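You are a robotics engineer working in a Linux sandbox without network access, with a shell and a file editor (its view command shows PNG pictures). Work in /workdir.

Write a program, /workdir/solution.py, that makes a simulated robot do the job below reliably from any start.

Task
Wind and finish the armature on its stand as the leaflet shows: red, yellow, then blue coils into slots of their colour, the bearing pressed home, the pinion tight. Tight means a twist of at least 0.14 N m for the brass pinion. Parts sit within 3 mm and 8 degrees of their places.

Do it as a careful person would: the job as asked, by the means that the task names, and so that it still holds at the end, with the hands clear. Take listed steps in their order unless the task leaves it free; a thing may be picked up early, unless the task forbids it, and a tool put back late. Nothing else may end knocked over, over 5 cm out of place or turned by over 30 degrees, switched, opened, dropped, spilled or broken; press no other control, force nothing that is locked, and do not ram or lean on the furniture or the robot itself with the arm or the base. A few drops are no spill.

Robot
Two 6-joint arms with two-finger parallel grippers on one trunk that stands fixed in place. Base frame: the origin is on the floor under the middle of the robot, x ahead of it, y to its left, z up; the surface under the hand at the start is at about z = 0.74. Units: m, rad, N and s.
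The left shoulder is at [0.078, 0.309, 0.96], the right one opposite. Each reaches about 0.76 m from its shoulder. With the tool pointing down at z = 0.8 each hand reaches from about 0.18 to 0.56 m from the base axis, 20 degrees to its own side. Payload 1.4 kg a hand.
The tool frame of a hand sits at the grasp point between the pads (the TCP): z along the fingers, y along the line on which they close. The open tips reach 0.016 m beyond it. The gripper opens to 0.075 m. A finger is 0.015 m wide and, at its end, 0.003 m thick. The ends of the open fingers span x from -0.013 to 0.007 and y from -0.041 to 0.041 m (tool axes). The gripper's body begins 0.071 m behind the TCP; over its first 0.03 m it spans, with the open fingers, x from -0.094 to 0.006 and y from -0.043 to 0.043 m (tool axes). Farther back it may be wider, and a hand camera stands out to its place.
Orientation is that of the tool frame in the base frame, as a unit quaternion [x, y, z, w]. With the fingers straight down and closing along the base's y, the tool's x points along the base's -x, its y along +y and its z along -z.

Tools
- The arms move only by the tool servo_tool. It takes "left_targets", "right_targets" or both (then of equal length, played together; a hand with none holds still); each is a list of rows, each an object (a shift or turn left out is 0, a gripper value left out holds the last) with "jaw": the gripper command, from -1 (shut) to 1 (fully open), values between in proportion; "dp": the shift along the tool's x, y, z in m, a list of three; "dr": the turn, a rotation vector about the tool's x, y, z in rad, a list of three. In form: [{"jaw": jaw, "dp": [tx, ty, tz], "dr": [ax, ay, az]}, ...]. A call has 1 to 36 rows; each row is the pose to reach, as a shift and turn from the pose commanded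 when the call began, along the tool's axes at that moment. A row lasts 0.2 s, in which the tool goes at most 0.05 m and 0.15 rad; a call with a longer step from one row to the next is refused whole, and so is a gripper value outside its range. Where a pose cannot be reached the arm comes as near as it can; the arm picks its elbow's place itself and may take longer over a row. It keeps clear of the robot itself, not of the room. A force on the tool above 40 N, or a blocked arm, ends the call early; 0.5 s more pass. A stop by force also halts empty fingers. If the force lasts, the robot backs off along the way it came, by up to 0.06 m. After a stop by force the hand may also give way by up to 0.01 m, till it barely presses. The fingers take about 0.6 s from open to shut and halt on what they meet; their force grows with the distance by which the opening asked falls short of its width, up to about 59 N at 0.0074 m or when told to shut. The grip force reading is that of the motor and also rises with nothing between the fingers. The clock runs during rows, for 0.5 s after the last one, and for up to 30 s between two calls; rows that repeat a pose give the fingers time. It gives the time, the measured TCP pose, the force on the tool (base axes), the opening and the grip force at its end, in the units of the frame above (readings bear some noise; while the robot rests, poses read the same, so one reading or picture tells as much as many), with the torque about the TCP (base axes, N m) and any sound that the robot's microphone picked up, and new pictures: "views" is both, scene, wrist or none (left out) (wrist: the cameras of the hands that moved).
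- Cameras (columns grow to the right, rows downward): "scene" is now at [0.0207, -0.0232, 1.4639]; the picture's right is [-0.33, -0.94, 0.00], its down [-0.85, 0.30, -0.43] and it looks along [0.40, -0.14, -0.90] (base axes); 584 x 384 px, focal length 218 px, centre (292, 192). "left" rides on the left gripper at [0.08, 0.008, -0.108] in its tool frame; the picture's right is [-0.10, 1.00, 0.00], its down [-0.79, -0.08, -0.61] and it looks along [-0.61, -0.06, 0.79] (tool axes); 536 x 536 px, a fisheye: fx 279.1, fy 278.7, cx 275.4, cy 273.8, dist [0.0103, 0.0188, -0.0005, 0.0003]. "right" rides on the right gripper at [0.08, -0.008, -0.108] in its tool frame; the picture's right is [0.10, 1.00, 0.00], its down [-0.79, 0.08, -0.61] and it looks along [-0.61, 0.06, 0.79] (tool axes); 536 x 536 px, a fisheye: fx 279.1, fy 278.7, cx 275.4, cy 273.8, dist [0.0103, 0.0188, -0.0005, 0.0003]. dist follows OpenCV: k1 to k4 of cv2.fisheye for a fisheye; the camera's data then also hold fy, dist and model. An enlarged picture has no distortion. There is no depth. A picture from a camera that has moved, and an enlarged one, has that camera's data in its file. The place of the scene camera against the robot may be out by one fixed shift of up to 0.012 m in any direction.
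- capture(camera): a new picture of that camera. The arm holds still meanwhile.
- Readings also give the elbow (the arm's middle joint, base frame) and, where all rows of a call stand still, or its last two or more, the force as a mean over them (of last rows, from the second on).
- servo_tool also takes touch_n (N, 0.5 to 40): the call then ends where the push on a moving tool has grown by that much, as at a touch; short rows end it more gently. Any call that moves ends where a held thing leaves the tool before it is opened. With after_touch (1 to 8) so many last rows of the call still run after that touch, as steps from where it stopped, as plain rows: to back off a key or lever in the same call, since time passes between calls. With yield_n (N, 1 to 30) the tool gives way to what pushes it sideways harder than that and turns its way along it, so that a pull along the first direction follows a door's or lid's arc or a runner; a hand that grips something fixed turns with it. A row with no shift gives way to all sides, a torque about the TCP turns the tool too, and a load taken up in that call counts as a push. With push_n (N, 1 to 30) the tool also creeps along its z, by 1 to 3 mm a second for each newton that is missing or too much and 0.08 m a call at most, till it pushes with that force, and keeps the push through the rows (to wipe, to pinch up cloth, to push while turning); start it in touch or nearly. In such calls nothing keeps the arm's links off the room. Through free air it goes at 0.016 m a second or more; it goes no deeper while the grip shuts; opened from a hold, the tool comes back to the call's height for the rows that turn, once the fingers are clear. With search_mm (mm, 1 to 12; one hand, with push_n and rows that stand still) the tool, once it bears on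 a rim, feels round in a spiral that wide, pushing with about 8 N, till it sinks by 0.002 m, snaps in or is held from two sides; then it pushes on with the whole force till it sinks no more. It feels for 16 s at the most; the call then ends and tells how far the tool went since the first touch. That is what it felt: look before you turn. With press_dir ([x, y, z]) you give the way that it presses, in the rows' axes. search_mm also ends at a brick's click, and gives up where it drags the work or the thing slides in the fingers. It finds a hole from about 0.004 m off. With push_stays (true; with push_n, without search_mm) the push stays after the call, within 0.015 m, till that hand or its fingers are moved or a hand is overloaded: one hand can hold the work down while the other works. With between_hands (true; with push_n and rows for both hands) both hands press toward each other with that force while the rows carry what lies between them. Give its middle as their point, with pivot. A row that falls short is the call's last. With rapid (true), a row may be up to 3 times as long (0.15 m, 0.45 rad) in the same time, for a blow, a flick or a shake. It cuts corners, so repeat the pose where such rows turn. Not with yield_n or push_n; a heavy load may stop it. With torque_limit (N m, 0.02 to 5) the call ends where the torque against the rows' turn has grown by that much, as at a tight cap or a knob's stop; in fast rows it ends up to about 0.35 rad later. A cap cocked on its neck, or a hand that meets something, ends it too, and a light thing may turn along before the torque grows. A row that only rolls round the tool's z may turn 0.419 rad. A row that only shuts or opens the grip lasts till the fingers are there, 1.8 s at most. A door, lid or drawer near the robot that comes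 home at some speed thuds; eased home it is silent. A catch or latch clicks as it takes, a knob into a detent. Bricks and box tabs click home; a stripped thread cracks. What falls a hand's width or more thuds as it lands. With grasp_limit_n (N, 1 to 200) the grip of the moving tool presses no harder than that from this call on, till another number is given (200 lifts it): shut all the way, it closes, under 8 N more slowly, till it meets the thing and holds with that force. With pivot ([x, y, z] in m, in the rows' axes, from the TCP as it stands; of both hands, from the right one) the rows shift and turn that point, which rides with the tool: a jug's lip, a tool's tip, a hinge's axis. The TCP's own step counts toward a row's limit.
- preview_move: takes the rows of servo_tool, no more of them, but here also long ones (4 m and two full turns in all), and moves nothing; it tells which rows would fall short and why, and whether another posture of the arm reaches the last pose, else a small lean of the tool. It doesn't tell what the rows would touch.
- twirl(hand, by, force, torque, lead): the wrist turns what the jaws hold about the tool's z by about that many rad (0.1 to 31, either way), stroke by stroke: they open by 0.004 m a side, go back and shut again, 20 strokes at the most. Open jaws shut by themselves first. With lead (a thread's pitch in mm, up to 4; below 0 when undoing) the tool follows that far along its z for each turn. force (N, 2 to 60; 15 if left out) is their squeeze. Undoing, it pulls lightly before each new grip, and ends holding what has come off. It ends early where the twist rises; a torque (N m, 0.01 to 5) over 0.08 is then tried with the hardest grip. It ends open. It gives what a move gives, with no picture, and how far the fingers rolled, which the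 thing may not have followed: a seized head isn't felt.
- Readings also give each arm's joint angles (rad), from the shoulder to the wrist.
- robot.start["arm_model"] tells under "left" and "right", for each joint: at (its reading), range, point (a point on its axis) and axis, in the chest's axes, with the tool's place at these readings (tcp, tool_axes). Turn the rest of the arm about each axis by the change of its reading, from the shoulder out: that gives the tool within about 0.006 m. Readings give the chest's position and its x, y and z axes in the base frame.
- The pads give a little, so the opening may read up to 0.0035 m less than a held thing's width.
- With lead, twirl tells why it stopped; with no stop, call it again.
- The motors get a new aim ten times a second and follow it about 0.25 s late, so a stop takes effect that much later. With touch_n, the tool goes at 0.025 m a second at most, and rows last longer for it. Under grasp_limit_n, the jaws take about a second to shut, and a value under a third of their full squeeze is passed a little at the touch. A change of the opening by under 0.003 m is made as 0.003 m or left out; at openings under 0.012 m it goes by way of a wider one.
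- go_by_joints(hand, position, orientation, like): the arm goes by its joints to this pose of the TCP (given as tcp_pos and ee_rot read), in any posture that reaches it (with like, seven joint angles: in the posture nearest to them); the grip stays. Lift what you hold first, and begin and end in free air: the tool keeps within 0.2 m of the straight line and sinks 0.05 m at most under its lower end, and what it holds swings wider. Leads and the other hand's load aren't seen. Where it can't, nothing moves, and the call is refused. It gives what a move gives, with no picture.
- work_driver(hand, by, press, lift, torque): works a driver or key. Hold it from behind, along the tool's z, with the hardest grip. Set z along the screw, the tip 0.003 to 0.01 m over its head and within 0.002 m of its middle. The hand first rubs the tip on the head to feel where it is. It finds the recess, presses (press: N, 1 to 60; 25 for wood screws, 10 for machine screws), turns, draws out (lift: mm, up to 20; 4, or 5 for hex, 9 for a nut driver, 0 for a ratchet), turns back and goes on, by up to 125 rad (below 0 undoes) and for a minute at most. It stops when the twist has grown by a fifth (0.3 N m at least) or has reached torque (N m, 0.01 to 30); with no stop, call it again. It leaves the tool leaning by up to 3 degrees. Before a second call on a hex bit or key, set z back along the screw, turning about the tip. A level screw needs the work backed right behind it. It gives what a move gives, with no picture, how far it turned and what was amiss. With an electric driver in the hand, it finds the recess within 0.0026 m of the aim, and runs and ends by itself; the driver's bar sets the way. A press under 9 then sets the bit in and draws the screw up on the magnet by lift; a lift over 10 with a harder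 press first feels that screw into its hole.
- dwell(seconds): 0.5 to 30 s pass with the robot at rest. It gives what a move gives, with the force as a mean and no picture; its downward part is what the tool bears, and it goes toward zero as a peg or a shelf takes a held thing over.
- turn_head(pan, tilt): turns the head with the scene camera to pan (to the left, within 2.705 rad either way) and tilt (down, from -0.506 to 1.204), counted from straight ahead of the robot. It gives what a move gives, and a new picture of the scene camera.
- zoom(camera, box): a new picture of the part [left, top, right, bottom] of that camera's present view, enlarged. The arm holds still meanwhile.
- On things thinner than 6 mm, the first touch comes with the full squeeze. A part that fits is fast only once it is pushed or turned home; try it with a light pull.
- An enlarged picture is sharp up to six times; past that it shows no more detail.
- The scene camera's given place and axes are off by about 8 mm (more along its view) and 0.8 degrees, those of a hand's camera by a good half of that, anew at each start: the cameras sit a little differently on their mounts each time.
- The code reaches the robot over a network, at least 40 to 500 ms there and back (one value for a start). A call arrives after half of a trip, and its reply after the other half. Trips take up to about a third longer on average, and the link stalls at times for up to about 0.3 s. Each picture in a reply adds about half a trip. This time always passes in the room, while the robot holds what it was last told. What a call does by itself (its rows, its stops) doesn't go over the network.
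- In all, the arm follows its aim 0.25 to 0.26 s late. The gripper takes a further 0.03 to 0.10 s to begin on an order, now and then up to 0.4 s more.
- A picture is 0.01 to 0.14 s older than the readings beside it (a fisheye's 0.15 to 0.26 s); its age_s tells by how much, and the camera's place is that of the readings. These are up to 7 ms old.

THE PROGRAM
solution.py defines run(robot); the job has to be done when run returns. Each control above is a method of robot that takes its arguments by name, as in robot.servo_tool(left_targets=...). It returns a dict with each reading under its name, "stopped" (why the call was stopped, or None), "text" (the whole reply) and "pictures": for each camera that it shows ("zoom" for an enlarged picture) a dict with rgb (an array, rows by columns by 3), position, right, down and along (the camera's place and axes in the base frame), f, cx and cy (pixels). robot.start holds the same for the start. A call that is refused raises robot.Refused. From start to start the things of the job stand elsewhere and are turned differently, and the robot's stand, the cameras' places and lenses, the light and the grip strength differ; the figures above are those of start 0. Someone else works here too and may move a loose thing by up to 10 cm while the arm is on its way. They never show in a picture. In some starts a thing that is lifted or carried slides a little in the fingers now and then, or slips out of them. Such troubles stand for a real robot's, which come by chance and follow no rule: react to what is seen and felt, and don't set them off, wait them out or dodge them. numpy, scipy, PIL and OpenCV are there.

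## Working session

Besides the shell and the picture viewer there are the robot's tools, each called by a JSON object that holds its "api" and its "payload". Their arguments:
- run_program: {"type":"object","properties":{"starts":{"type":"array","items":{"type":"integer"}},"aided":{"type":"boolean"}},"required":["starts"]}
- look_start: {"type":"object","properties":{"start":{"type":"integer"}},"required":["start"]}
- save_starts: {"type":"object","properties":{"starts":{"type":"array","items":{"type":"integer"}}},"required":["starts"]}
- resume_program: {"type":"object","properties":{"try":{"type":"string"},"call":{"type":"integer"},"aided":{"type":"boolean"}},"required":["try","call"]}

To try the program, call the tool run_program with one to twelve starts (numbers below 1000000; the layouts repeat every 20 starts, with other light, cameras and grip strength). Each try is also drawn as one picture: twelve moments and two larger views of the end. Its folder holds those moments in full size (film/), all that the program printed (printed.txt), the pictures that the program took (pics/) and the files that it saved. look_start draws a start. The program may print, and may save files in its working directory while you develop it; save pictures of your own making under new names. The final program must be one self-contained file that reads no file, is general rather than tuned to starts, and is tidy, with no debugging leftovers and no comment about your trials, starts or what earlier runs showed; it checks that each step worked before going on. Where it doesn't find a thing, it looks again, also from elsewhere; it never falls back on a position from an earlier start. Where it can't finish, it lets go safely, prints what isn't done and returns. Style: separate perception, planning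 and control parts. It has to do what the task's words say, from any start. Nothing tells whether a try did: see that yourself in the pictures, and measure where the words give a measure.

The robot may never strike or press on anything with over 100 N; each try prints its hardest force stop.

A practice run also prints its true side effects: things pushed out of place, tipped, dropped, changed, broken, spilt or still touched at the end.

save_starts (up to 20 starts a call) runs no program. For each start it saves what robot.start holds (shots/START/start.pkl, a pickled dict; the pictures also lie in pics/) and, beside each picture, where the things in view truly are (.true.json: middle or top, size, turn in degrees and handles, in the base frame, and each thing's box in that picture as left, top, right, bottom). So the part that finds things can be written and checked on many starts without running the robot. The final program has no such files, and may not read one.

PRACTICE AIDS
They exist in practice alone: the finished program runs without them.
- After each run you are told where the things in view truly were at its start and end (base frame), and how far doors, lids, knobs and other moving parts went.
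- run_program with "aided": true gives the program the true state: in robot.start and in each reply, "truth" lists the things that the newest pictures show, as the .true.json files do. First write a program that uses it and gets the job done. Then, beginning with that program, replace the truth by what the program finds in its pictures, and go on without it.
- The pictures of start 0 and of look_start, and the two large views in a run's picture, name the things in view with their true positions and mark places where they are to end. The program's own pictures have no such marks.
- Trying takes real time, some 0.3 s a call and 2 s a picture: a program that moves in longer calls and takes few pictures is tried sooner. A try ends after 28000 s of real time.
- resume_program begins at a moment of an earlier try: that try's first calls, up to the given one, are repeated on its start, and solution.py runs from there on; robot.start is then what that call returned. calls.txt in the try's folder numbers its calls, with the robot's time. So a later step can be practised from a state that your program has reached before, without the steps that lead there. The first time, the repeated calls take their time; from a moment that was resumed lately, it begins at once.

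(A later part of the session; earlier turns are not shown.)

View /workdir/view/a.png

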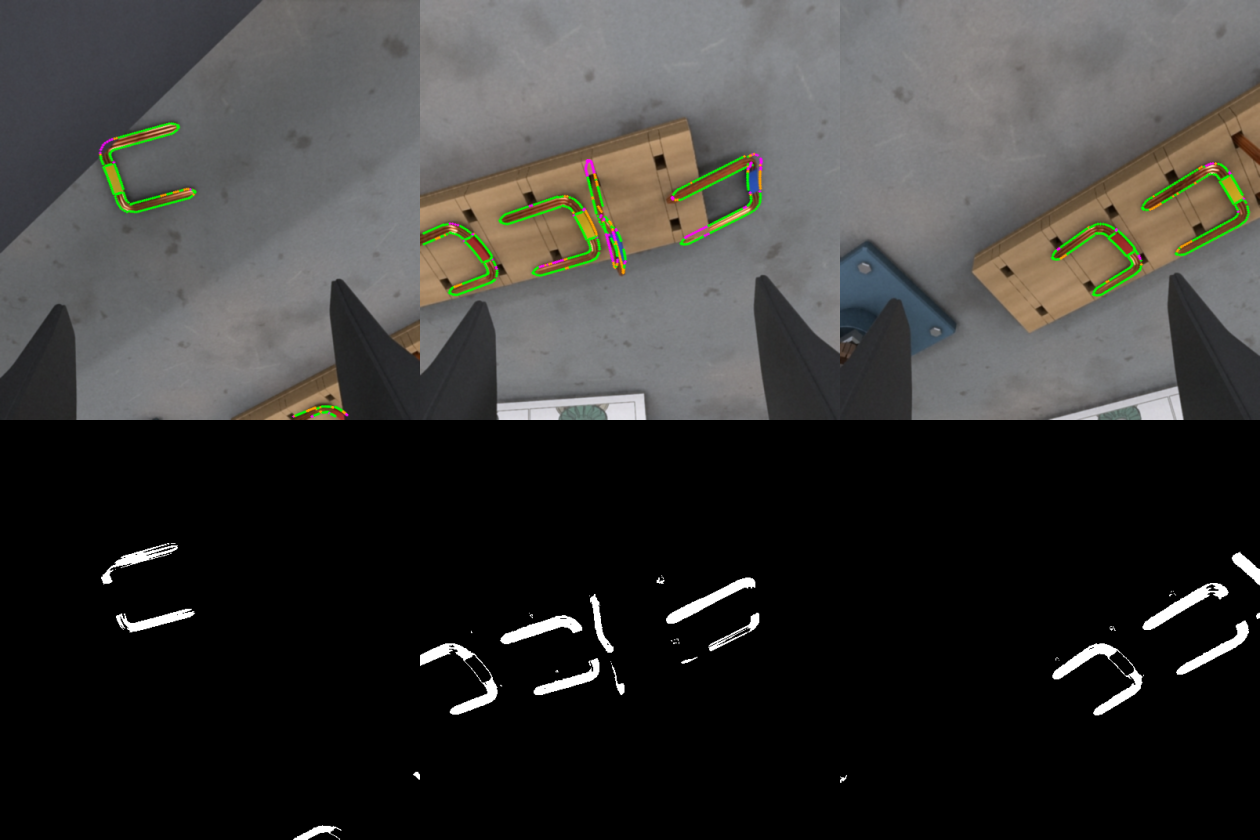

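```bash
cd /workdir && ls && cat build.sh && wc -l src/*.py && ls dev | head -80
```

```text
__pycache__
build.sh
dev
mont.py
pics
runs
shots
solution.py
src
start0
view
#!/bin/sh
# usage: build.sh [extra.py]   (with an extra file the dev harness and the "#dev" lines are included)
cd /workdir
if [ -n "$1" ]; then cat src/*.py dev/dbg.py "$@" > solution.py; else cat src/*.py | grep -v '#dev$' > solution.py; fi
python3 -m py_compile solution.py
    14 src/00_head.py
    91 src/10_geometry.py
   309 src/20_fit.py
   232 src/30_shapes.py
   130 src/40_find.py
    37 src/45_fallen.py
    71 src/50_kinematics.py
   101 src/55_plan.py
   192 src/57_grasps.py
   222 src/60_arm.py
   158 src/65_hand.py
    89 src/70_bench.py
   471 src/80_job.py
  2117 total
an10.py
an20.py
an3.py
an7.py
an8.py
an9.py
base0.py
cal.py
cal1.py
cal2.py
cal3.py
cal4.py
cal5.py
cal6.py
cal7.py
cal8.py
corefr.pkl
dbg.py
drop.py
dv.py
e1.py
e10.py
e11.py
e12.py
e13.py
e14.py
e15.py
e16.py
e17.py
e18.py
e19.py
e2.py
e20.py
e21.py
e22.py
e23.py
e24.py
e25.py
e26.py
e27.py
e3.py
e30.py
e31.py
e32.py
e33.py
e34.py
e35.py
e36.py
e37.py
e38.py
e39.py
e4.py
e5.py
e6.py
e7.py
e8.py
e9.py
enum1.py
enum2.py
fits.py
full.py
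ins.py
kin0.py
lean.py
moves.py
mv.py
nop.py
rackfr.pkl
rescale.py
rest.py
src_031
src_040
src_044
src_050
src_054
src_056
standfr.pkl
sumlog.py
t.py
t2.py
```

```bash
cd /workdir && cat src/00_head.py src/10_geometry.py src/20_fit.py
```

```text
"""Winds and finishes an armature on its stand."""

import copy
from collections import namedtuple
from contextlib import suppress
from functools import cache, cached_property, partial
from itertools import permutations, product, takewhile

import cv2
import numpy as np
from scipy.ndimage import maximum_filter1d
from scipy.spatial.transform import Rotation


# ======================================================================================
# Geometry: a pose is a 4 x 4 matrix, lengths are in metres
# ======================================================================================

MM = 1e-3
DEG = np.pi / 180
X, Y, Z = np.eye(3)
ORIGIN = np.zeros(3)


def rotation(vector):
    return Rotation.from_rotvec(np.asarray(vector, float)).as_matrix()


def rotation_vector(matrix):
    return Rotation.from_matrix(matrix).as_rotvec()


def pose(position=ORIGIN, axes=np.eye(3)):
    result = np.eye(4)
    result[:3, :3], result[:3, 3] = axes, position
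    return result


def inverse(frame):
    return pose(-frame[:3, :3].T @ frame[:3, 3], frame[:3, :3].T)


def apply(frame, points):
    return np.asarray(points) @ frame[:3, :3].T + frame[:3, 3]


def upright(position, heading=0.0):
    return pose(position, rotation(heading * Z))


def shifted(frame, shift):
    return pose(frame[:3, 3] + shift, frame[:3, :3])


def nudged(frame, step):
    """The frame shifted by step[:3] and turned about its origin by step[3:] (outer axes)."""
    return pose(frame[:3, 3] + step[:3], rotation(step[3:]) @ frame[:3, :3])


def turned(frame, point, turn):
    """The frame turned about a point, both given in its own axes."""
    return frame @ pose(point, rotation(turn)) @ pose(-point)


def difference(goal, frame):
    """The step that nudges frame onto goal."""
    return np.r_[goal[:3, 3] - frame[:3, 3], rotation_vector(goal[:3, :3] @ frame[:3, :3].T)]


def unit(vectors):
    return vectors / (np.linalg.norm(vectors, axis=-1, keepdims=True) + 1e-12)


def norm(vector):
    return float(np.linalg.norm(vector))


def wrap(angle, period=2 * np.pi):
    return (angle + period / 2) % period - period / 2


def heading_of(frame):
    return np.arctan2(frame[1, 0], frame[0, 0])


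def lean_of(frame):
    return np.arccos(np.clip(frame[2, 2], -1, 1))


def radial(angles):
    angles = np.asarray(angles, float)
    return np.stack([np.cos(angles), np.sin(angles), np.zeros_like(angles)], -1)


def rectangle(half_x, half_y, height=0.0):
    return np.array([[half_x, half_y, height], [-half_x, half_y, height],
                     [-half_x, -half_y, height], [half_x, -half_y, height]], float)


def rings(*profile, count=72):
    """The corners of a body of revolution, from its (radius, height) profile."""
    out = radial(np.arange(count) * 2 * np.pi / count)
    return np.vstack([out * radius + height * Z for radius, height in profile])


# ======================================================================================
# Perception: pictures, and fitting the outline of a known shape to them
# ======================================================================================

class View:
    """A white-balanced picture with its camera."""

    def __init__(self, picture, white=np.ones(3)):
        self.rgb = cv2.GaussianBlur(picture["rgb"].astype(np.float32), (0, 0), 0.7)
        self.rgb *= (white.mean() / white).astype(np.float32)
        axes = np.column_stack([picture["right"], picture["down"], picture["along"]])
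        self.pose = pose(picture["position"], Rotation.from_matrix(axes).as_matrix())
        self.focal = np.array([picture["f"], picture.get("fy", picture["f"])])
        self.centre = np.array([picture["cx"], picture["cy"]]) - 0.5
        self.dist = picture["dist"] if picture.get("model") == "fisheye" else None
        self.size = np.array(self.rgb.shape[1::-1])

    @cached_property
    def hsv(self):
        return to_hsv(self.rgb)

    @property
    def eye(self):
        return self.pose[:3, 3]

    def project(self, points):
        local = (np.asarray(points) - self.eye) @ self.pose[:3, :3]
        if self.dist is None:
            return self.centre + self.focal * local[..., :2] / np.maximum(local[..., 2:], 1e-4)
        off_axis = np.linalg.norm(local[..., :2], axis=-1, keepdims=True) + 1e-12
        angle = np.arctan2(off_axis, local[..., 2:])
        bent = angle * np.polyval(np.r_[self.dist[::-1], 1.0], angle ** 2)
        return self.centre + self.focal * bent * local[..., :2] / off_axis

    def ray(self, pixels):
        flat = (np.asarray(pixels, float) - self.centre) / self.focal
        if self.dist is not None:
            bent = np.linalg.norm(flat, axis=-1, keepdims=True) + 1e-12
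            angle = bent
            for _ in range(8):
                angle = bent / np.polyval(np.r_[self.dist[::-1], 1.0], angle ** 2)
            flat = flat / bent * np.tan(np.minimum(angle, 1.5))
        return unit(np.concatenate([flat, np.ones_like(flat[..., :1])], -1)) @ self.pose[:3, :3].T

    def on_level(self, pixels, height):
        """Where the rays of these pixels meet the level plane at this height."""
        rays = self.ray(pixels)
        return self.eye + rays * (height - self.eye[2]) / np.minimum(rays[..., 2:], -1e-3)

    def shows(self, pixels, border=4):
        return np.all((pixels > border) & (pixels < self.size - 1 - border), axis=-1)

    def pixels_per_metre(self, point):
        side = unit(np.cross(point - self.eye, self.pose[:3, 1])) * MM
        return norm(self.project(point + side) - self.project(point)) / MM

    def sample(self, pixels):
        grid = pixels.astype(np.float32)
        return cv2.remap(self.rgb, grid[..., 0], grid[..., 1], cv2.INTER_LINEAR, borderMode=cv2.BORDER_REPLICATE)

    def colours_at(self, pixels):
        index = np.clip(np.rint(pixels).astype(int), 0, self.size - 1)
        return self.hsv[index[..., 1], index[..., 0]]


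def to_hsv(rgb):
    return cv2.cvtColor(np.ascontiguousarray(rgb, np.float32), cv2.COLOR_RGB2HSV)


def colour(hue, spread, least, most=1.0, darkest=14.0):
    """A test on HSV values for a range of hue and saturation."""
    def test(hsv):
        return ((np.abs(wrap(hsv[..., 0] - hue, 360.0)) <= spread) & (hsv[..., 1] >= least)
                & (hsv[..., 1] <= most) & (hsv[..., 2] >= darkest))
    return test


def border_of(inside):
    """An edge test: this colour on the inner side and another on the outer."""
    return lambda a, b: inside(a) & ~inside(b)


def between(outside, ratio):
    """An edge test: this colour on the outer side, and the inner side darker by this ratio."""
    return lambda a, b: outside(b) & (a[..., 2] < ratio * b[..., 2])


def brighter(ratio, inside=None):
    """An edge test: the inner side is brighter by this ratio (darker, for a ratio under 1)."""
    def test(a, b):
        step = a[..., 2] > ratio * b[..., 2] if ratio > 1 else a[..., 2] < ratio * b[..., 2]
        return step if inside is None else step & inside(a)
    return test


class Outline:
    """Points on the visible edges of a shape, in its own frame, as seen from an eye.

    Each point has the edge's direction, a direction into the inner side and a colour test.
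    Sizes are given in millimetres.
    """

    def __init__(self, eye):
        self.eye = eye / MM
        self.tests, self.rows = [], []

    def add(self, points, along, inward, test):
        if test not in self.tests:
            self.tests.append(test)
        kind = np.full((len(points), 1), self.tests.index(test))
        self.rows.append(np.hstack([points, np.broadcast_to(along, points.shape),
                                    np.broadcast_to(inward, points.shape), kind]))

    def line(self, start, end, inward, test, gap=1.5):
        start, end = np.asarray(start, float), np.asarray(end, float)
        count = max(1, int(round(norm(end - start) / gap)))
        share = (np.arange(count)[:, None] + 0.5) / count
        self.add(start + share * (end - start), unit(end - start), inward, test)

    def loop(self, corners, test, gap=1.5, trim=0.1):
        """A flat convex face; the edges stop short of its corners."""
        corners = np.asarray(corners, float)
        for start, end in zip(corners, np.roll(corners, -1, 0)):
            cut = trim * (end - start)
            self.line(start + cut, end - cut, unit(corners.mean(0) - (start + end) / 2), test, gap)

    def silhouette(self, corners, test, count=60):
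        """The rim of the convex body that these corners span."""
        middle = corners.mean(0)
        ahead = unit(middle - self.eye)
        side = unit(np.cross(ahead, Z + 0.01 * X))
        seen = (corners - self.eye) @ np.column_stack([side, np.cross(ahead, side), ahead])
        flat = (seen[:, :2] / seen[:, 2:] * 1e3).astype(np.float32)
        order = cv2.convexHull(flat, returnPoints=False).ravel()
        order = np.roll(order, -order.argmin())
        order = np.r_[order, order[0]]
        run = np.r_[0, np.cumsum(np.linalg.norm(np.diff(flat[order].astype(float), axis=0), axis=1))]
        spots = np.interp((np.arange(count) + 0.5) / count * run[-1], run, np.arange(len(order)))
        starts, ends = corners[order[spots.astype(int)]], corners[order[spots.astype(int) + 1]]
        points = starts + (spots % 1)[:, None] * (ends - starts)
        self.add(points, unit(ends - starts), unit(middle - points), test)

    def sweep(self, sections, test, gap=1.5):
        """The two rims of a bar that runs through these cross-sections."""
        for first, second in zip(sections, sections[1:]):
            way = second.mean(0) - first.mean(0)
            across = np.cross(way, first.mean(0) - self.eye)
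            if norm(across) > 0.3 * norm(way) * norm(first.mean(0) - self.eye):
                for side in (unit(across), -unit(across)):
                    outmost = ((first + second) @ side).argmax()
                    self.line(first[outmost], second[outmost], -side, test, gap)

    def circle(self, radius, height, test, inward=(-1, 0), side=0, count=60):
        """A level circle; inward is (outward, upward); side 1 or -1 keeps its near or far part."""
        out = radial((np.arange(count) + 0.5) * 2 * np.pi / count)
        if side:
            out = out[side * (out @ self.eye - radius) > 0.1 * norm(self.eye[:2])]
        self.add(out * radius + height * Z, np.cross(Z, out), inward[0] * out + inward[1] * Z, test)

    def flanks(self, radius, low, high, test, gap=1.5):
        """The two straight sides of an upright cylinder."""
        distance = norm(self.eye[:2])
        if distance > 1.5 * radius:
            for sign in (-1, 1):
                out = radial(np.arctan2(self.eye[1], self.eye[0]) + sign * np.arccos(radius / distance))
                self.line(out * radius + low * Z, out * radius + high * Z, -out, test, gap)

    def hide(self, radius, low, high):
        """Drops the points so far that lie behind this upright cylinder."""
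        rows = np.vstack(self.rows)
        start, way = rows[:, :3], self.eye - rows[:, :3]
        square = (way[:, :2] ** 2).sum(1) + 1e-9
        nearest = -(start[:, :2] * way[:, :2]).sum(1) / square
        half = np.sqrt(np.maximum(nearest ** 2 - ((start[:, :2] ** 2).sum(1) - radius ** 2) / square, 0))
        levels = (np.array([[low], [high]]) - start[:, 2]) / (way[:, 2] + 1e-9)
        enter = np.maximum(np.maximum(nearest - half, levels.min(0)), 0)
        leave = np.minimum(np.minimum(nearest + half, levels.max(0)), 1)
        self.rows = [rows[leave <= enter]]


class Probes:
    """The outline of a shape laid over a view: short scan lines across its edges."""

    SIDE = 3

    def __init__(self, view, shape, frame):
        outline = shape(apply(inverse(frame), view.eye))
        rows = np.vstack(outline.rows)
        points = rows[:, :3] * MM
        pixels, along, inward = (view.project(apply(frame, points + 0.1 * MM * way))
                                 for way in (0, rows[:, 3:6], rows[:, 6:9]))
        along = along - pixels
        step = 0.1 * MM * view.pixels_per_metre(frame[:3, 3])
        normals = unit(along[:, ::-1] * (1, -1))
        facing = ((inward - pixels) * normals).sum(1)
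        keep = view.shows(pixels) & (np.linalg.norm(along, axis=1) > 0.15 * step) & (np.abs(facing) > 0.08 * step)
        self.view, self.tests, self.kinds = view, outline.tests, rows[keep, 9]
        self.points, self.pixels = points[keep], pixels[keep]
        self.normals = (-np.sign(facing)[:, None] * normals)[keep]

    def passes(self, inner, outer):
        passed = np.zeros(inner.shape[:-1], bool)
        for kind, test in enumerate(self.tests):
            rows = self.kinds == kind
            passed[rows] = test(inner[rows], outer[rows])
        return passed

    def best_shift(self, reach, stride):
        """The shift in the picture, within reach, at which most colour tests pass, and their share."""
        steps = np.arange(-(reach // stride), reach // stride + 1) * stride
        shifts = np.stack(np.meshgrid(steps, steps), -1).reshape(-1, 2)
        if not len(self.points):
            return np.zeros(2), 0.0
        spots, side = self.pixels[:, None] + shifts, max(stride, 2.0) * self.normals[:, None]
        score = self.passes(self.view.colours_at(spots - side), self.view.colours_at(spots + side)).mean(0)
        score = cv2.GaussianBlur(score.reshape(len(steps), -1), (0, 0), 0.6).ravel()
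        return shifts[score.argmax()], score.max()

    def scan(self, reach):
        """Finds along each scan line the colour steps that pass its test, as offsets in pixels."""
        self.offsets = np.full((len(self.points), 1), 1e3)
        if not len(self.points):
            return
        steps = np.arange(-reach - self.SIDE, reach + self.SIDE + 1)
        lines = self.pixels[:, None] + steps[:, None] * self.normals[:, None]
        across = self.normals[:, None, ::-1] * (1, -1)
        profile = sum(self.view.sample(lines + k * across) for k in (-1.2, 0, 1.2)) / 3
        slope = np.pad(profile[:, 2:] - profile[:, :-2], ((0, 0), (1, 1), (0, 0)))
        slope = np.linalg.norm(slope - 0.6 * slope.mean(-1, keepdims=True), axis=-1)
        before, here, after = (slope[:, self.SIDE + k:len(steps) - self.SIDE + k] for k in (-1, 0, 1))
        hsv = to_hsv(profile)
        found = (here >= before) & (here > after) & (here > 1.5)
        found &= here > 0.6 * maximum_filter1d(slope, 7, axis=1)[:, self.SIDE:-self.SIDE]
        found &= self.passes(hsv[:, :-2 * self.SIDE], hsv[:, 2 * self.SIDE:]) & self.view.shows(lines[:, self.SIDE:-self.SIDE])
        peak = 0.5 * (before - after) / np.minimum(before - 2 * here + after, -1e-6)
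        self.offsets = np.where(found, steps[self.SIDE:-self.SIDE] + peak, 1e3)

    def offsets_at(self, frame):
        return ((self.view.project(apply(frame, self.points)) - self.pixels) * self.normals).sum(1)

    def misses(self, frame):
        """How far each point lies from the nearest step on its scan line."""
        gaps = self.offsets - self.offsets_at(frame)[:, None]
        return gaps[np.arange(len(gaps)), np.abs(gaps).argmin(1)]


class Fit:
    """A fitted pose, the share of the outline that supports it in each view, and its doubt."""

    def __init__(self, frame, shares, doubt):
        self.pose, self.shares, self.doubt = frame, shares, doubt
        self.share = float(np.mean(shares))


def spread(shift, lean, turn):
    """How far a pose may be from its guess: in millimetres, and degrees of lean and of turn."""
    return np.r_[np.broadcast_to(shift, 3) * MM, lean * DEG, lean * DEG, turn * DEG]


def slide_onto(view, shape, guess, reach):
    """The guess moved across the view, by up to reach, to where its outline matches best."""
    scale = view.pixels_per_metre(guess[:3, 3])
    pixels = max(reach * scale, 4.0)
    shift, score = Probes(view, shape, guess).best_shift(pixels, float(np.clip(pixels / 16, 1.5, 5)))
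    ray = view.ray(view.project(guess[:3, 3]) + shift)
    return pose(view.eye + ray * norm(guess[:3, 3] - view.eye), guess[:3, :3]), score


def fit_shape(views, shape, guess, leeway, reach=2 * MM, start=None):
    """The pose at which the shape's outline lies on the edges in the views.

    The leeway holds it to the guess along the shape's own axes; reach is how far edges are sought.
    """
    frame = guess if start is None else start
    to_own = np.kron(np.eye(2), guess[:3, :3].T) / leeway[:, None]
    for share_of_reach in (1.0, 0.5, 0.25, 0.0):
        probes = [Probes(view, shape, frame) for view in views]
        widths = [max(2.5, share_of_reach * reach * view.pixels_per_metre(frame[:3, 3])) for view in views]
        for probe, width in zip(probes, widths):
            probe.scan(int(width) + 2)
        slopes = [np.column_stack([(probe.offsets_at(nudged(frame, 1e-5 * e)) - probe.offsets_at(frame)) / 1e-5
                                   for e in np.eye(6)]) for probe in probes]
        for narrowing in (1.2, 1.0, 0.8, 0.7, 0.6):
            normal, pull = to_own.T @ to_own, to_own.T @ to_own @ difference(guess, frame)
            for probe, slope, width in zip(probes, slopes, widths):
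                misses = probe.misses(frame)
                weights = np.maximum(1 - (misses / (narrowing * width)) ** 2, 0) ** 2 / max(1.0, 0.4 * width) ** 2
                normal += slope.T @ (weights[:, None] * slope)
                pull += slope.T @ (weights * misses)
            frame = nudged(frame, np.linalg.solve(normal, pull))
    shares = [np.mean(np.abs(probe.misses(frame)) < 1.2) if len(probe.points) > 10 else 0.0 for probe in probes]
    return Fit(frame, shares, np.sqrt(np.diag(np.linalg.inv(normal))))


def locate(view, shape, guess, leeway, reach):
    """Finds a shape within reach of where it is guessed to be."""
    start, _ = slide_onto(view, shape, guess, reach)
    return fit_shape([view], shape, guess, leeway, min(reach / 2, 3 * MM), start)


def locate_landmark(view, shape, guess, reach):
    """Finds a shape with a camera whose own place is in doubt, also in depth and in turn."""
    sight, leeway = unit(guess[:3, 3] - view.eye), spread(25, 6, 6)
    starts = [slide_onto(view, shape, shifted(guess, depth * sight) @ upright(ORIGIN, turn * DEG), reach)
              for depth in np.linspace(-0.03, 0.03, 7) for turn in (-4, 0, 4)]
    rough = [fit_shape([view], shape, guess, leeway, 6 * MM, start).pose for start, _ in sorted(starts, key=lambda match: -match[1])[:4]]
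    return max((fit_shape([view], shape, guess, leeway, 2 * MM, start) for start in rough), key=lambda fit: fit.share)
```

```bash
cd /workdir && cat src/30_shapes.py src/40_find.py src/45_fallen.py
```

```text
# ======================================================================================
# Perception: the shapes of the things (millimetres, each in its own frame, z up)
# ======================================================================================

is_red = colour(0, 11, 0.45)
is_yellow = colour(50, 9, 0.55)
is_blue = colour(222, 14, 0.45)
is_stand_blue = colour(203, 22, 0.17, 0.75)
is_copper = colour(20, 10, 0.45)
is_wire = colour(18, 8, 0.5)
is_wood = colour(32, 9, 0.27, 0.68)
is_teal = colour(168, 13, 0.35)
is_green = colour(148, 18, 0.2, darkest=8)
is_brass = colour(41, 8, 0.45)
is_cream = colour(50, 18, 0.13, 0.48)
COIL_COLOURS = {"red": is_red, "yellow": is_yellow, "blue": is_blue}

LIGHTER, DARKER, MUCH_DARKER = brighter(1.15), brighter(0.87), brighter(0.72)
EDGE_OF = {tint: border_of(tint) for tint in (is_red, is_yellow, is_blue, is_stand_blue, is_wood,
                                              is_teal, is_green, is_brass, is_cream)}
HOLE_IN = {tint: between(tint, 0.7) for tint in (is_red, is_yellow, is_blue, is_wood)}
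BOSS_FOOT, BOSS_RIM = brighter(0.9, is_stand_blue), brighter(1.15, is_stand_blue)


def on_stand(inner, outer):
    return ~is_stand_blue(inner) & is_stand_blue(outer)


def copper_edge(inner, outer):
    other = (outer[..., 1] < inner[..., 1] - 0.13) | (np.abs(wrap(outer[..., 0] - inner[..., 0], 360.0)) > 13)
    return is_copper(inner) & other


def any_edge(inner, outer):
    return (np.abs(inner[..., 2] - outer[..., 2]) > 0.08 * outer[..., 2]) | (outer[..., 1] > inner[..., 1] + 0.15)


def fingers_shape(opening, eye):
    """Both fingers at this opening, in the tool's frame."""
    outline, half = Outline(eye), opening / MM / 2
    for side in (-1, 1):
        outer = [(6, side * (half + y), z) for y, z in ((2.94, 14.5), (7.66, -12), (11.78, -22), (16.77, -34))]
        inner = [(x, side * (half + y), z) for x, y, z in ((-4, -0.2, 13), (-15.4, 0.2, 5), (-24.2, 0.7, -5), (-41.9, 1.8, -27))]
        for corners, inward in ((outer, -side * Y), (inner, side * Y)):
            for start, end in zip(corners, corners[1:]):
                outline.line(start, end, inward, MUCH_DARKER)
        outline.line((5.5, side * (half + 0.9), 16), (5.5, side * (half + 2.1), 16), -Z, MUCH_DARKER, 0.3)
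    return outline


def stand_shape(eye):
    """Origin on the bench under the socket; the socket's slot runs along y."""
    outline = Outline(eye)
    outline.silhouette(np.vstack([rectangle(50 - dx, 60 - dy, z) for dx, dy, z in (
        (0, 2.5, 0), (2.5, 0, 0), (0, 2.5, 6.9), (2.5, 0, 6.9), (1.8, 1.8, 10.6))]), EDGE_OF[is_stand_blue], 150)
    for corner in rectangle(38, 48):
        outline.silhouette(corner + rings((4.2, 10.6), (4.2, 13.2), (3.6, 13.8), count=6)[:, [1, 0, 2]], on_stand, 18)
    outline.hide(20, 0, 40)
    outline.circle(20.1, 10.6, BOSS_FOOT, (0, 1), side=1)
    outline.circle(20.1, 32.1, BOSS_RIM, side=1)
    outline.silhouette(np.vstack([rectangle(10.5 - cut, 14.9 - cut, z) for cut, z in ((0, 32.3), (0, 39.7), (2.5, 42.2))]),
                       on_stand, 50)
    return outline


SLOTS = [(rotation((75 + 30 * k) * DEG * Z), list(COIL_COLOURS)[k // 2 % 3]) for k in range(12)]


def add_stripes(outline):
    for axes, name in SLOTS:
        edge, (out, side, _) = EDGE_OF[COIL_COLOURS[name]], axes.T
        if out @ (outline.eye - 30 * out) > 0.3 * norm(outline.eye[:2]):
            outline.line(axes @ (30, -1.7, -26.3), axes @ (30, 1.7, -26.3), Z, edge, 1)
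            for sign in (-1, 1):
                outline.line(axes @ (30, sign * 2.53, -2), axes @ (30, sign * 2.53, -25.3), -sign * side, edge, 2)


def core_shape(eye, heads=0.0):
    """Origin on the axis at the slots' tops; the cross pin and the red slots lie along y. Coils stand out by heads."""
    outline = Outline(eye)
    steepness = outline.eye[2] / norm(outline.eye)
    for axes, name in SLOTS:
        tint, (out, side, _) = COIL_COLOURS[name], axes.T
        if steepness > 0.25:
            outline.line(axes @ (16.84, -3.5, 0), axes @ (16.84, 3.5, 0), out, EDGE_OF[tint], 1.3)
            for sign in (-1, 1):
                outline.line(axes @ (19.8, sign * 4.83, 0), axes @ (28, sign * 4.83, 0), -sign * side, EDGE_OF[tint], 1.3)
        if steepness > 0.5:
            outline.loop((rectangle(3.78, 2.37, -1.14) + 23 * X) @ axes.T, HOLE_IN[tint], 1.5, 0.15)
    add_stripes(outline)
    outline.hide(7, 0, 70)
    if heads:
        outline.hide(20, -2, heads - 3)
    return outline


SHAFT_TOP = 66.6


def armature_shape(rings_on, eye):
    """The wound core's stripes and shaft, less what rings (radius, bottom, top) on it or over it hide."""
    outline = Outline(eye)
    add_stripes(outline)
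    outline.flanks(5.58, 30, 45.5, any_edge, 1)
    outline.flanks(3.97, 48.5, 55.5, any_edge, 0.7)
    for radius, height in ((7.07, 27.83), (5.58, 28.43), (5.58, 46.06), (4.7, 46.88), (3.97, 47.08)):
        outline.circle(radius, height, any_edge, (0, 1), side=1, count=40)
    outline.circle(3.38, SHAFT_TOP, any_edge, count=24)
    for ring in rings_on:
        outline.hide(*ring)
    return outline


COIL_HEIGHTS = {"red": 45.0, "yellow": 53.0, "blue": 61.0}
LEG = 22.22


def bar_section(middle, wide, half_wide, half_thick, rounding, thick=Y):
    angles = (np.arange(16) + 0.5) * np.pi / 8
    u = np.sign(np.cos(angles)) * (half_wide - rounding) + rounding * np.cos(angles)
    v = np.sign(np.sin(angles)) * (half_thick - rounding) + rounding * np.sin(angles)
    return np.asarray(middle, float) + np.outer(u, wide) + np.outer(v, thick)


def coil_shape(name, low, eye):
    """Origin between the legs' ends, the head bowed toward y; the legs show from low upward."""
    outline = Outline(eye)
    head, edge = COIL_HEIGHTS[name] - 3.38, EDGE_OF[COIL_COLOURS[name]]
    for side in (-1, 1):
        wide, leg = radial((90 - 75 * side) * DEG), side * LEG * X
        bars = [bar_section(leg + height * Z, wide, 2.99, 1.78, 0.9, np.cross(Z, wide)) for height in (max(low, 3.9), head - 7.05)]
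        for angle, bow in ((30, 0), (60, 0.26), (90, 1.64)):
            out = side * np.cos(angle * DEG) * X + np.sin(angle * DEG) * Z
            bars.append(bar_section((side * (LEG - 7.05), bow, head - 7.05) + 7.05 * out, out, 2.99, 1.78, 0.9))
        bars.append(bar_section((side * 10.9, 2.96, head), Z, 2.99, 1.78, 0.9))
        if not low:
            bars.insert(0, bar_section(leg + 0.3 * Z, wide, 1.5, 0.7, 0.5, np.cross(Z, wide)))
            outline.line(leg - 0.4 * Z - 0.9 * wide, leg - 0.4 * Z + 0.9 * wide, Z, copper_edge, 0.3)
        outline.sweep(bars, copper_edge)
    sleeve = [bar_section((10.07 * t, 4.4 - t * t, head), Z, 3.38, 1.94, 0) for t in np.linspace(-1, 1, 5)]
    outline.sweep(sleeve, edge, 1.2)
    for side, corners in ((-1, sleeve[0][::4]), (1, sleeve[-1][::4])):
        sight = unit(outline.eye - corners.mean(0))
        for start, end in zip(corners, np.roll(corners, -1, 0)):
            if unit((start + end) / 2 - corners.mean(0)) @ sight > 0.3 and abs(sight[0]) < 0.6:
                outline.line(0.85 * start + 0.15 * end, 0.15 * start + 0.85 * end, -side * X, edge, 1.0)
    return outline


RACK_PLACES = 42.0 * (np.arange(6) - 2.5)
RACK_FLOOR, RACK_TOP = 6.0, 22.05


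def rack_shape(empty, eye):
    """Origin on the bench under its middle, long along y; the holes of the empty places show."""
    outline = Outline(eye)
    outline.silhouette(np.vstack([rectangle(35.9, 125.7, z) for z in (0, RACK_TOP)]), EDGE_OF[is_wood], 260)
    for place, y in enumerate(RACK_PLACES):
        for x in (-LEG, LEG):
            corners = rectangle(4.5, 3.31, RACK_TOP) + (x, y, 0)
            if place in empty:
                outline.loop(corners, HOLE_IN[is_wood], 0.7, 0.08)
            else:
                outline.line(corners[0], corners[3], -X, HOLE_IN[is_wood], 1.2)
                outline.line(corners[1], corners[2], X, HOLE_IN[is_wood], 1.2)
    return outline


def tube(radius, height, cut=0.3):
    return rings((radius - cut, 0), (radius, cut), (radius, height - cut), (radius - cut, height))


def band_shape(eye):
    outline = Outline(eye)
    outline.silhouette(tube(29.65, 11.2), EDGE_OF[is_cream], 100)
    outline.circle(27.04, 11.2, EDGE_OF[is_cream], (1, 0), side=1)
    outline.circle(29.31, 10.99, LIGHTER, side=1)
    outline.circle(27.04, 10.99, LIGHTER, (1, 0), side=-1)
    return outline


def collar_shape(eye):
    outline = Outline(eye)
    outline.silhouette(tube(10.59, 7.67), EDGE_OF[is_teal])
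    outline.circle(10.55, 7.51, LIGHTER, side=1)
    outline.circle(5.82, 7.46, DARKER)
    return outline


def fan_shape(eye):
    outline = Outline(eye)
    outline.circle(26.84, 0, EDGE_OF[is_green], (-1, 1), side=1, count=160)
    outline.flanks(26.84, 0, 6.19, EDGE_OF[is_green], 1)
    outline.circle(10.05, 9.44, LIGHTER, count=40)
    outline.circle(5.91, 9.24, DARKER, count=40)
    return outline


def bearing_shape(eye):
    outline = Outline(eye)
    outline.circle(9.21, 8.25, MUCH_DARKER, side=1)
    outline.circle(8.78, 6.76, MUCH_DARKER, side=-1)
    outline.circle(6.1, 7.58, MUCH_DARKER, (1, 0), side=-1, count=40)
    outline.circle(6.39, 6.79, MUCH_DARKER, (1, 0), side=1, count=40)
    outline.circle(4.35, 7.61, DARKER, count=30)
    outline.silhouette(tube(10.99, 8.27, 0.55), any_edge, 50)
    return outline


def pinion_shape(eye):
    outline, top = Outline(eye), 17.56 * Z
    outline.circle(4.36, top[2], any_edge, count=40)
    for out in radial(np.arange(14) * np.pi / 7):
        across, nearness = np.cross(Z, out), out @ unit(outline.eye * (1, 1, 0))
        edge = EDGE_OF[is_brass] if nearness < -0.3 else any_edge
        for side in (-1, 1):
            outline.line(10.77 * out + 1.53 * side * across + top, 12.76 * out + 0.87 * side * across + top, -side * across, edge, 0.8)
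        tip = np.array([13.06 * out - 0.53 * across, 13.06 * out + 0.53 * across])
        outline.line(*(tip + top), -out, edge, 0.5)
        if nearness > 0.6:
            outline.line(*(tip + 4.41 * Z), Z, EDGE_OF[is_brass], 0.5)
    return outline


def on_shaft(shape, eye):
    """A ring's shape, less what the shaft through it hides."""
    outline = shape(eye)
    if shape is not pinion_shape:
        outline.hide(4.4, 0, 40)
    return outline


# ======================================================================================
# Perception: finding the things on the bench
# ======================================================================================

BENCH = 0.74


def bench_white(picture):
    """The colour that the grey bench has in this picture."""
    view = View(picture)
    spots = np.array([(x, y, BENCH) for x in np.linspace(0.25, 0.55, 20) for y in np.linspace(-0.45, 0.35, 40)])
    pixels = view.project(spots)
    colours = view.sample(pixels[view.shows(pixels)][None])[0]
    return np.median(colours[colours.sum(1) > 0.7 * np.percentile(colours.sum(1), 70)], axis=0)


def patches(view, mask, height, gap):
    """The mask's patches, laid on the level at this height: middle, heading of the width, width, length."""
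    size = max(1, int(gap * view.pixels_per_metre(view.on_level(view.size / 2, height))))
    mask = cv2.morphologyEx(mask.astype(np.uint8), cv2.MORPH_CLOSE, np.ones((size, size), np.uint8))
    found = []
    for contour in cv2.findContours(mask, cv2.RETR_EXTERNAL, cv2.CHAIN_APPROX_NONE)[0]:
        if len(contour) >= 8:
            middle, sides, angle = cv2.minAreaRect(view.on_level(contour[:, 0], height)[:, :2].astype(np.float32))
            found.append((np.array(middle), (angle + 90 * (sides[0] > sides[1])) * DEG, min(sides), max(sides)))
    return found


def tinted(tint):
    return lambda view: tint(view.hsv)


def slot_colours(view):
    return is_red(view.hsv) | is_yellow(view.hsv) | is_blue(view.hsv)


def dark_spots(view):
    light = view.hsv[..., 2]
    size = 2 * int(4 * MM * view.pixels_per_metre(view.on_level(view.size / 2, BENCH))) + 3
    return (light < 0.62 * cv2.morphologyEx(light, cv2.MORPH_CLOSE, np.ones((size, size), np.uint8))) & (view.hsv[..., 1] < 0.3)


class Thing:
    """What a thing looks like. Its patch in a picture lies at some height and has a width and length (mm)."""

    def __init__(self, name, shape, mask, level, widths, lengths, radius, height, headings=(0,), origin=0.0, squared=False):
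        self.name, self.shape, self.mask = name, shape, mask
        self.widths, self.lengths = np.array(widths) * MM, np.array(lengths) * MM
        self.level, self.radius, self.height, self.origin = level * MM, radius * MM, height * MM, origin * MM
        self.headings, self.squared = np.array(headings) * DEG, squared

    def sightings(self, view, allowed=lambda point: True):
        """Where the thing might stand in this view, the likeliest first, with their scores."""
        found = []
        for middle, heading, width, length in patches(view, self.mask(view), BENCH + self.level, 0.2 * self.radius):
            point = np.r_[middle, BENCH + self.origin]
            if self.widths[0] < width < self.widths[1] and self.lengths[0] < length < self.lengths[1] and allowed(point):
                guess, score = self.best_heading(view, upright(point, heading * self.squared), 0.5 * self.radius)
                found.append((on_bench(view, guess, self.origin), score))
        return sorted(found, key=lambda sighting: -sighting[1])

    def best_heading(self, view, guess, reach):
        return max((slide_onto(view, self.shape, guess @ upright(ORIGIN, turn), reach) for turn in self.headings),
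                   key=lambda match: match[1])


def on_bench(view, frame, origin):
    """The frame moved along the line of sight till it stands at its height over the bench."""
    return pose(view.on_level(view.project(frame[:3, 3]), BENCH + origin), frame[:3, :3])


STAND = Thing("stand", stand_shape, tinted(is_stand_blue), 6, (85, 125), (105, 150), 78, 42, squared=True)
RACK = Thing("rack", partial(rack_shape, ()), tinted(is_wood), 14, (60, 135), (225, 300), 60, 67, squared=True)
CORE = Thing("core", core_shape, slot_colours, 92, (35, 80), (50, 105), 30, 169, np.arange(0, 180, 7.5), origin=102)
BAND = Thing("band", band_shape, tinted(is_cream), 6, (25, 75), (48, 90), 29.5, 11.5)
COLLAR = Thing("collar", collar_shape, tinted(is_teal), 4, (12, 28), (15, 36), 10.4, 7.6)
FAN = Thing("fan", fan_shape, tinted(is_green), 4, (35, 64), (43, 72), 26.7, 9.5)
BEARING = Thing("bearing", bearing_shape, dark_spots, 6, (8, 28), (12, 36), 10.7, 8.3)
PINION = Thing("pinion", pinion_shape, tinted(is_brass), 9, (16, 36), (20, 52), 12.8, 17.5, np.arange(0, 25, 4.3))
RINGS = (BAND, COLLAR, FAN, BEARING, PINION)


def in_rack(place, bow):
    """The pose, in the rack's frame, of a coil in this place; bow is 1 or -1."""
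    return upright(np.array([0, RACK_PLACES[place], RACK_FLOOR]) * MM, (1 - bow) * np.pi / 2)


def racked_coil(name):
    return partial(coil_shape, name, RACK_TOP - RACK_FLOOR + 2)


def find_coils(view, rack):
    """The colour and the bow of the coil in each place of the rack that holds one."""
    coils = {}
    for place in range(len(RACK_PLACES)):
        scores = {}
        for name, tint in COIL_COLOURS.items():
            sleeve = np.array([(x, RACK_PLACES[place], RACK_FLOOR + COIL_HEIGHTS[name] - z) for x in range(-8, 9, 2) for z in (0.5, 2, 3.5)])
            if any(tint(view.colours_at(view.project(apply(rack, (sleeve + y * Y) * MM)))).mean() > 0.4 for y in range(-12, 13, 2)):
                for bow in (1, -1):
                    leans = [turned(rack @ in_rack(place, bow), 12 * MM * Z, lean * DEG * X) for lean in (-6, 0, 6)]
                    scores[name, bow] = max(locate(view, racked_coil(name), guess, spread(1.5, 3, 2), 3 * MM).share for guess in leans)
        if scores and max(scores.values()) > 0.45:
            coils[place] = max(scores, key=scores.get)
    return coils


def find_leaflet(view):
    """The two ends of the leaflet's foot, left one first, or None."""
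    light = cv2.GaussianBlur(view.hsv[..., 2], (0, 0), 1.0)
    paper = (light > 1.3 * np.median(light[len(light) // 3:])) & (view.hsv[..., 1] < 0.2)
    paper = cv2.morphologyEx(paper.astype(np.uint8), cv2.MORPH_CLOSE, np.ones((5, 5), np.uint8))
    paper = cv2.morphologyEx(paper, cv2.MORPH_OPEN, np.ones((7, 7), np.uint8))
    for contour in sorted(cv2.findContours(paper, cv2.RETR_EXTERNAL, cv2.CHAIN_APPROX_NONE)[0], key=cv2.contourArea)[::-1]:
        corners = view.on_level(cv2.approxPolyDP(cv2.convexHull(contour), 4, True)[:, 0], BENCH)
        sides = [(a, b) for a, b in zip(corners, np.roll(corners, -1, 0)) if abs(a[1] - b[1]) > 0.15]
        if sides and corners[:, 0].min() > 0.4:
            return sorted(min(sides, key=lambda side: side[0][0] + side[1][0]), key=lambda corner: -corner[1])
    return None


def before_leaflet(foot, eye, point):
    """Whether this point on the bench is in plain view, and not just a picture on the leaflet."""
    if foot is None:
        return True
    left, right = foot
    side = lambda a, b: np.cross(b - a, point - a)[2]
    return side(left, right) < 0 or side(eye, left) > 0.01 or side(eye, right) < -0.01


# ======================================================================================
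# Perception: things that have fallen and may lie any way up
# ======================================================================================

def fallen_coils(name, view):
    """Groups of poses in which a coil's wire lies on copper, one group for each patch of its sleeve's colour."""
    top = COIL_HEIGHTS[name] - 3.4
    half = np.vstack([np.linspace((LEG, 0, 2), (LEG, 0, top - 6), 9), [(LEG - 2.5, 0, top - 1.5), (14, 2, top), (7, 4, top)]])
    wire = (np.vstack([half, half[::-1] * (-1, 1, 1)]) - (0, 4.4, top)) * MM
    turns = Rotation.from_euler("yxz", list(product(range(-30, 31, 15), range(0, 360, 15), range(0, 360, 6))), True).as_matrix()
    sleeves = COIL_COLOURS[name](view.hsv)
    mask = cv2.dilate((sleeves | is_wire(view.hsv)).astype(np.uint8), np.ones((3, 3), np.uint8)) * 2.0 - 1
    spokes = np.einsum("tij,pj->tpi", turns, wire)
    for middle, _, _, length in patches(view, sleeves, BENCH, 1 * MM):
        group = []
        for level in np.array([3, 14, 26, 40, 55]) * MM if 8 * MM < length < 36 * MM else ():
            sleeve = view.on_level(view.project(np.r_[middle, BENCH]), BENCH + level)
            pixels = np.clip(view.project(sleeve + spokes), 0, view.size - 1)
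            on_wire = mask[pixels[..., 1].round().astype(int), pixels[..., 0].round().astype(int)]
            runs = np.linalg.norm(np.diff(pixels, axis=1), axis=-1) / view.pixels_per_metre(sleeve)
            scores = (runs * np.minimum(on_wire[:, 1:], on_wire[:, :-1])).sum(1) / (2 * (top + 12) * MM)
            scores[level + spokes[..., 2].min(1) < -10 * MM] = 0
            for bow in (1, -1):
                best = (scores * (bow * turns[:, :, 1] @ (view.eye - sleeve) > 0)).argmax()
                if scores[best] > 0.3:
                    group.append(pose(sleeve, turns[best]) @ pose(np.array([0, -4.4, -top]) * MM))
        if group:
            yield group


def best_fit(view, shape, guesses):
    """The best of the fits that start from these rough poses."""
    starts = sorted((slide_onto(view, shape, guess, 3 * MM) for guess in guesses), key=lambda match: -match[1])
    rough = [fit_shape([view], shape, start, spread(10, 10, 10), 4 * MM).pose for start, _ in starts[:8]]
    return max((fit_shape([view], shape, start, spread(10, 10, 10), 1.5 * MM) for start in rough), key=lambda fit: fit.share)
```

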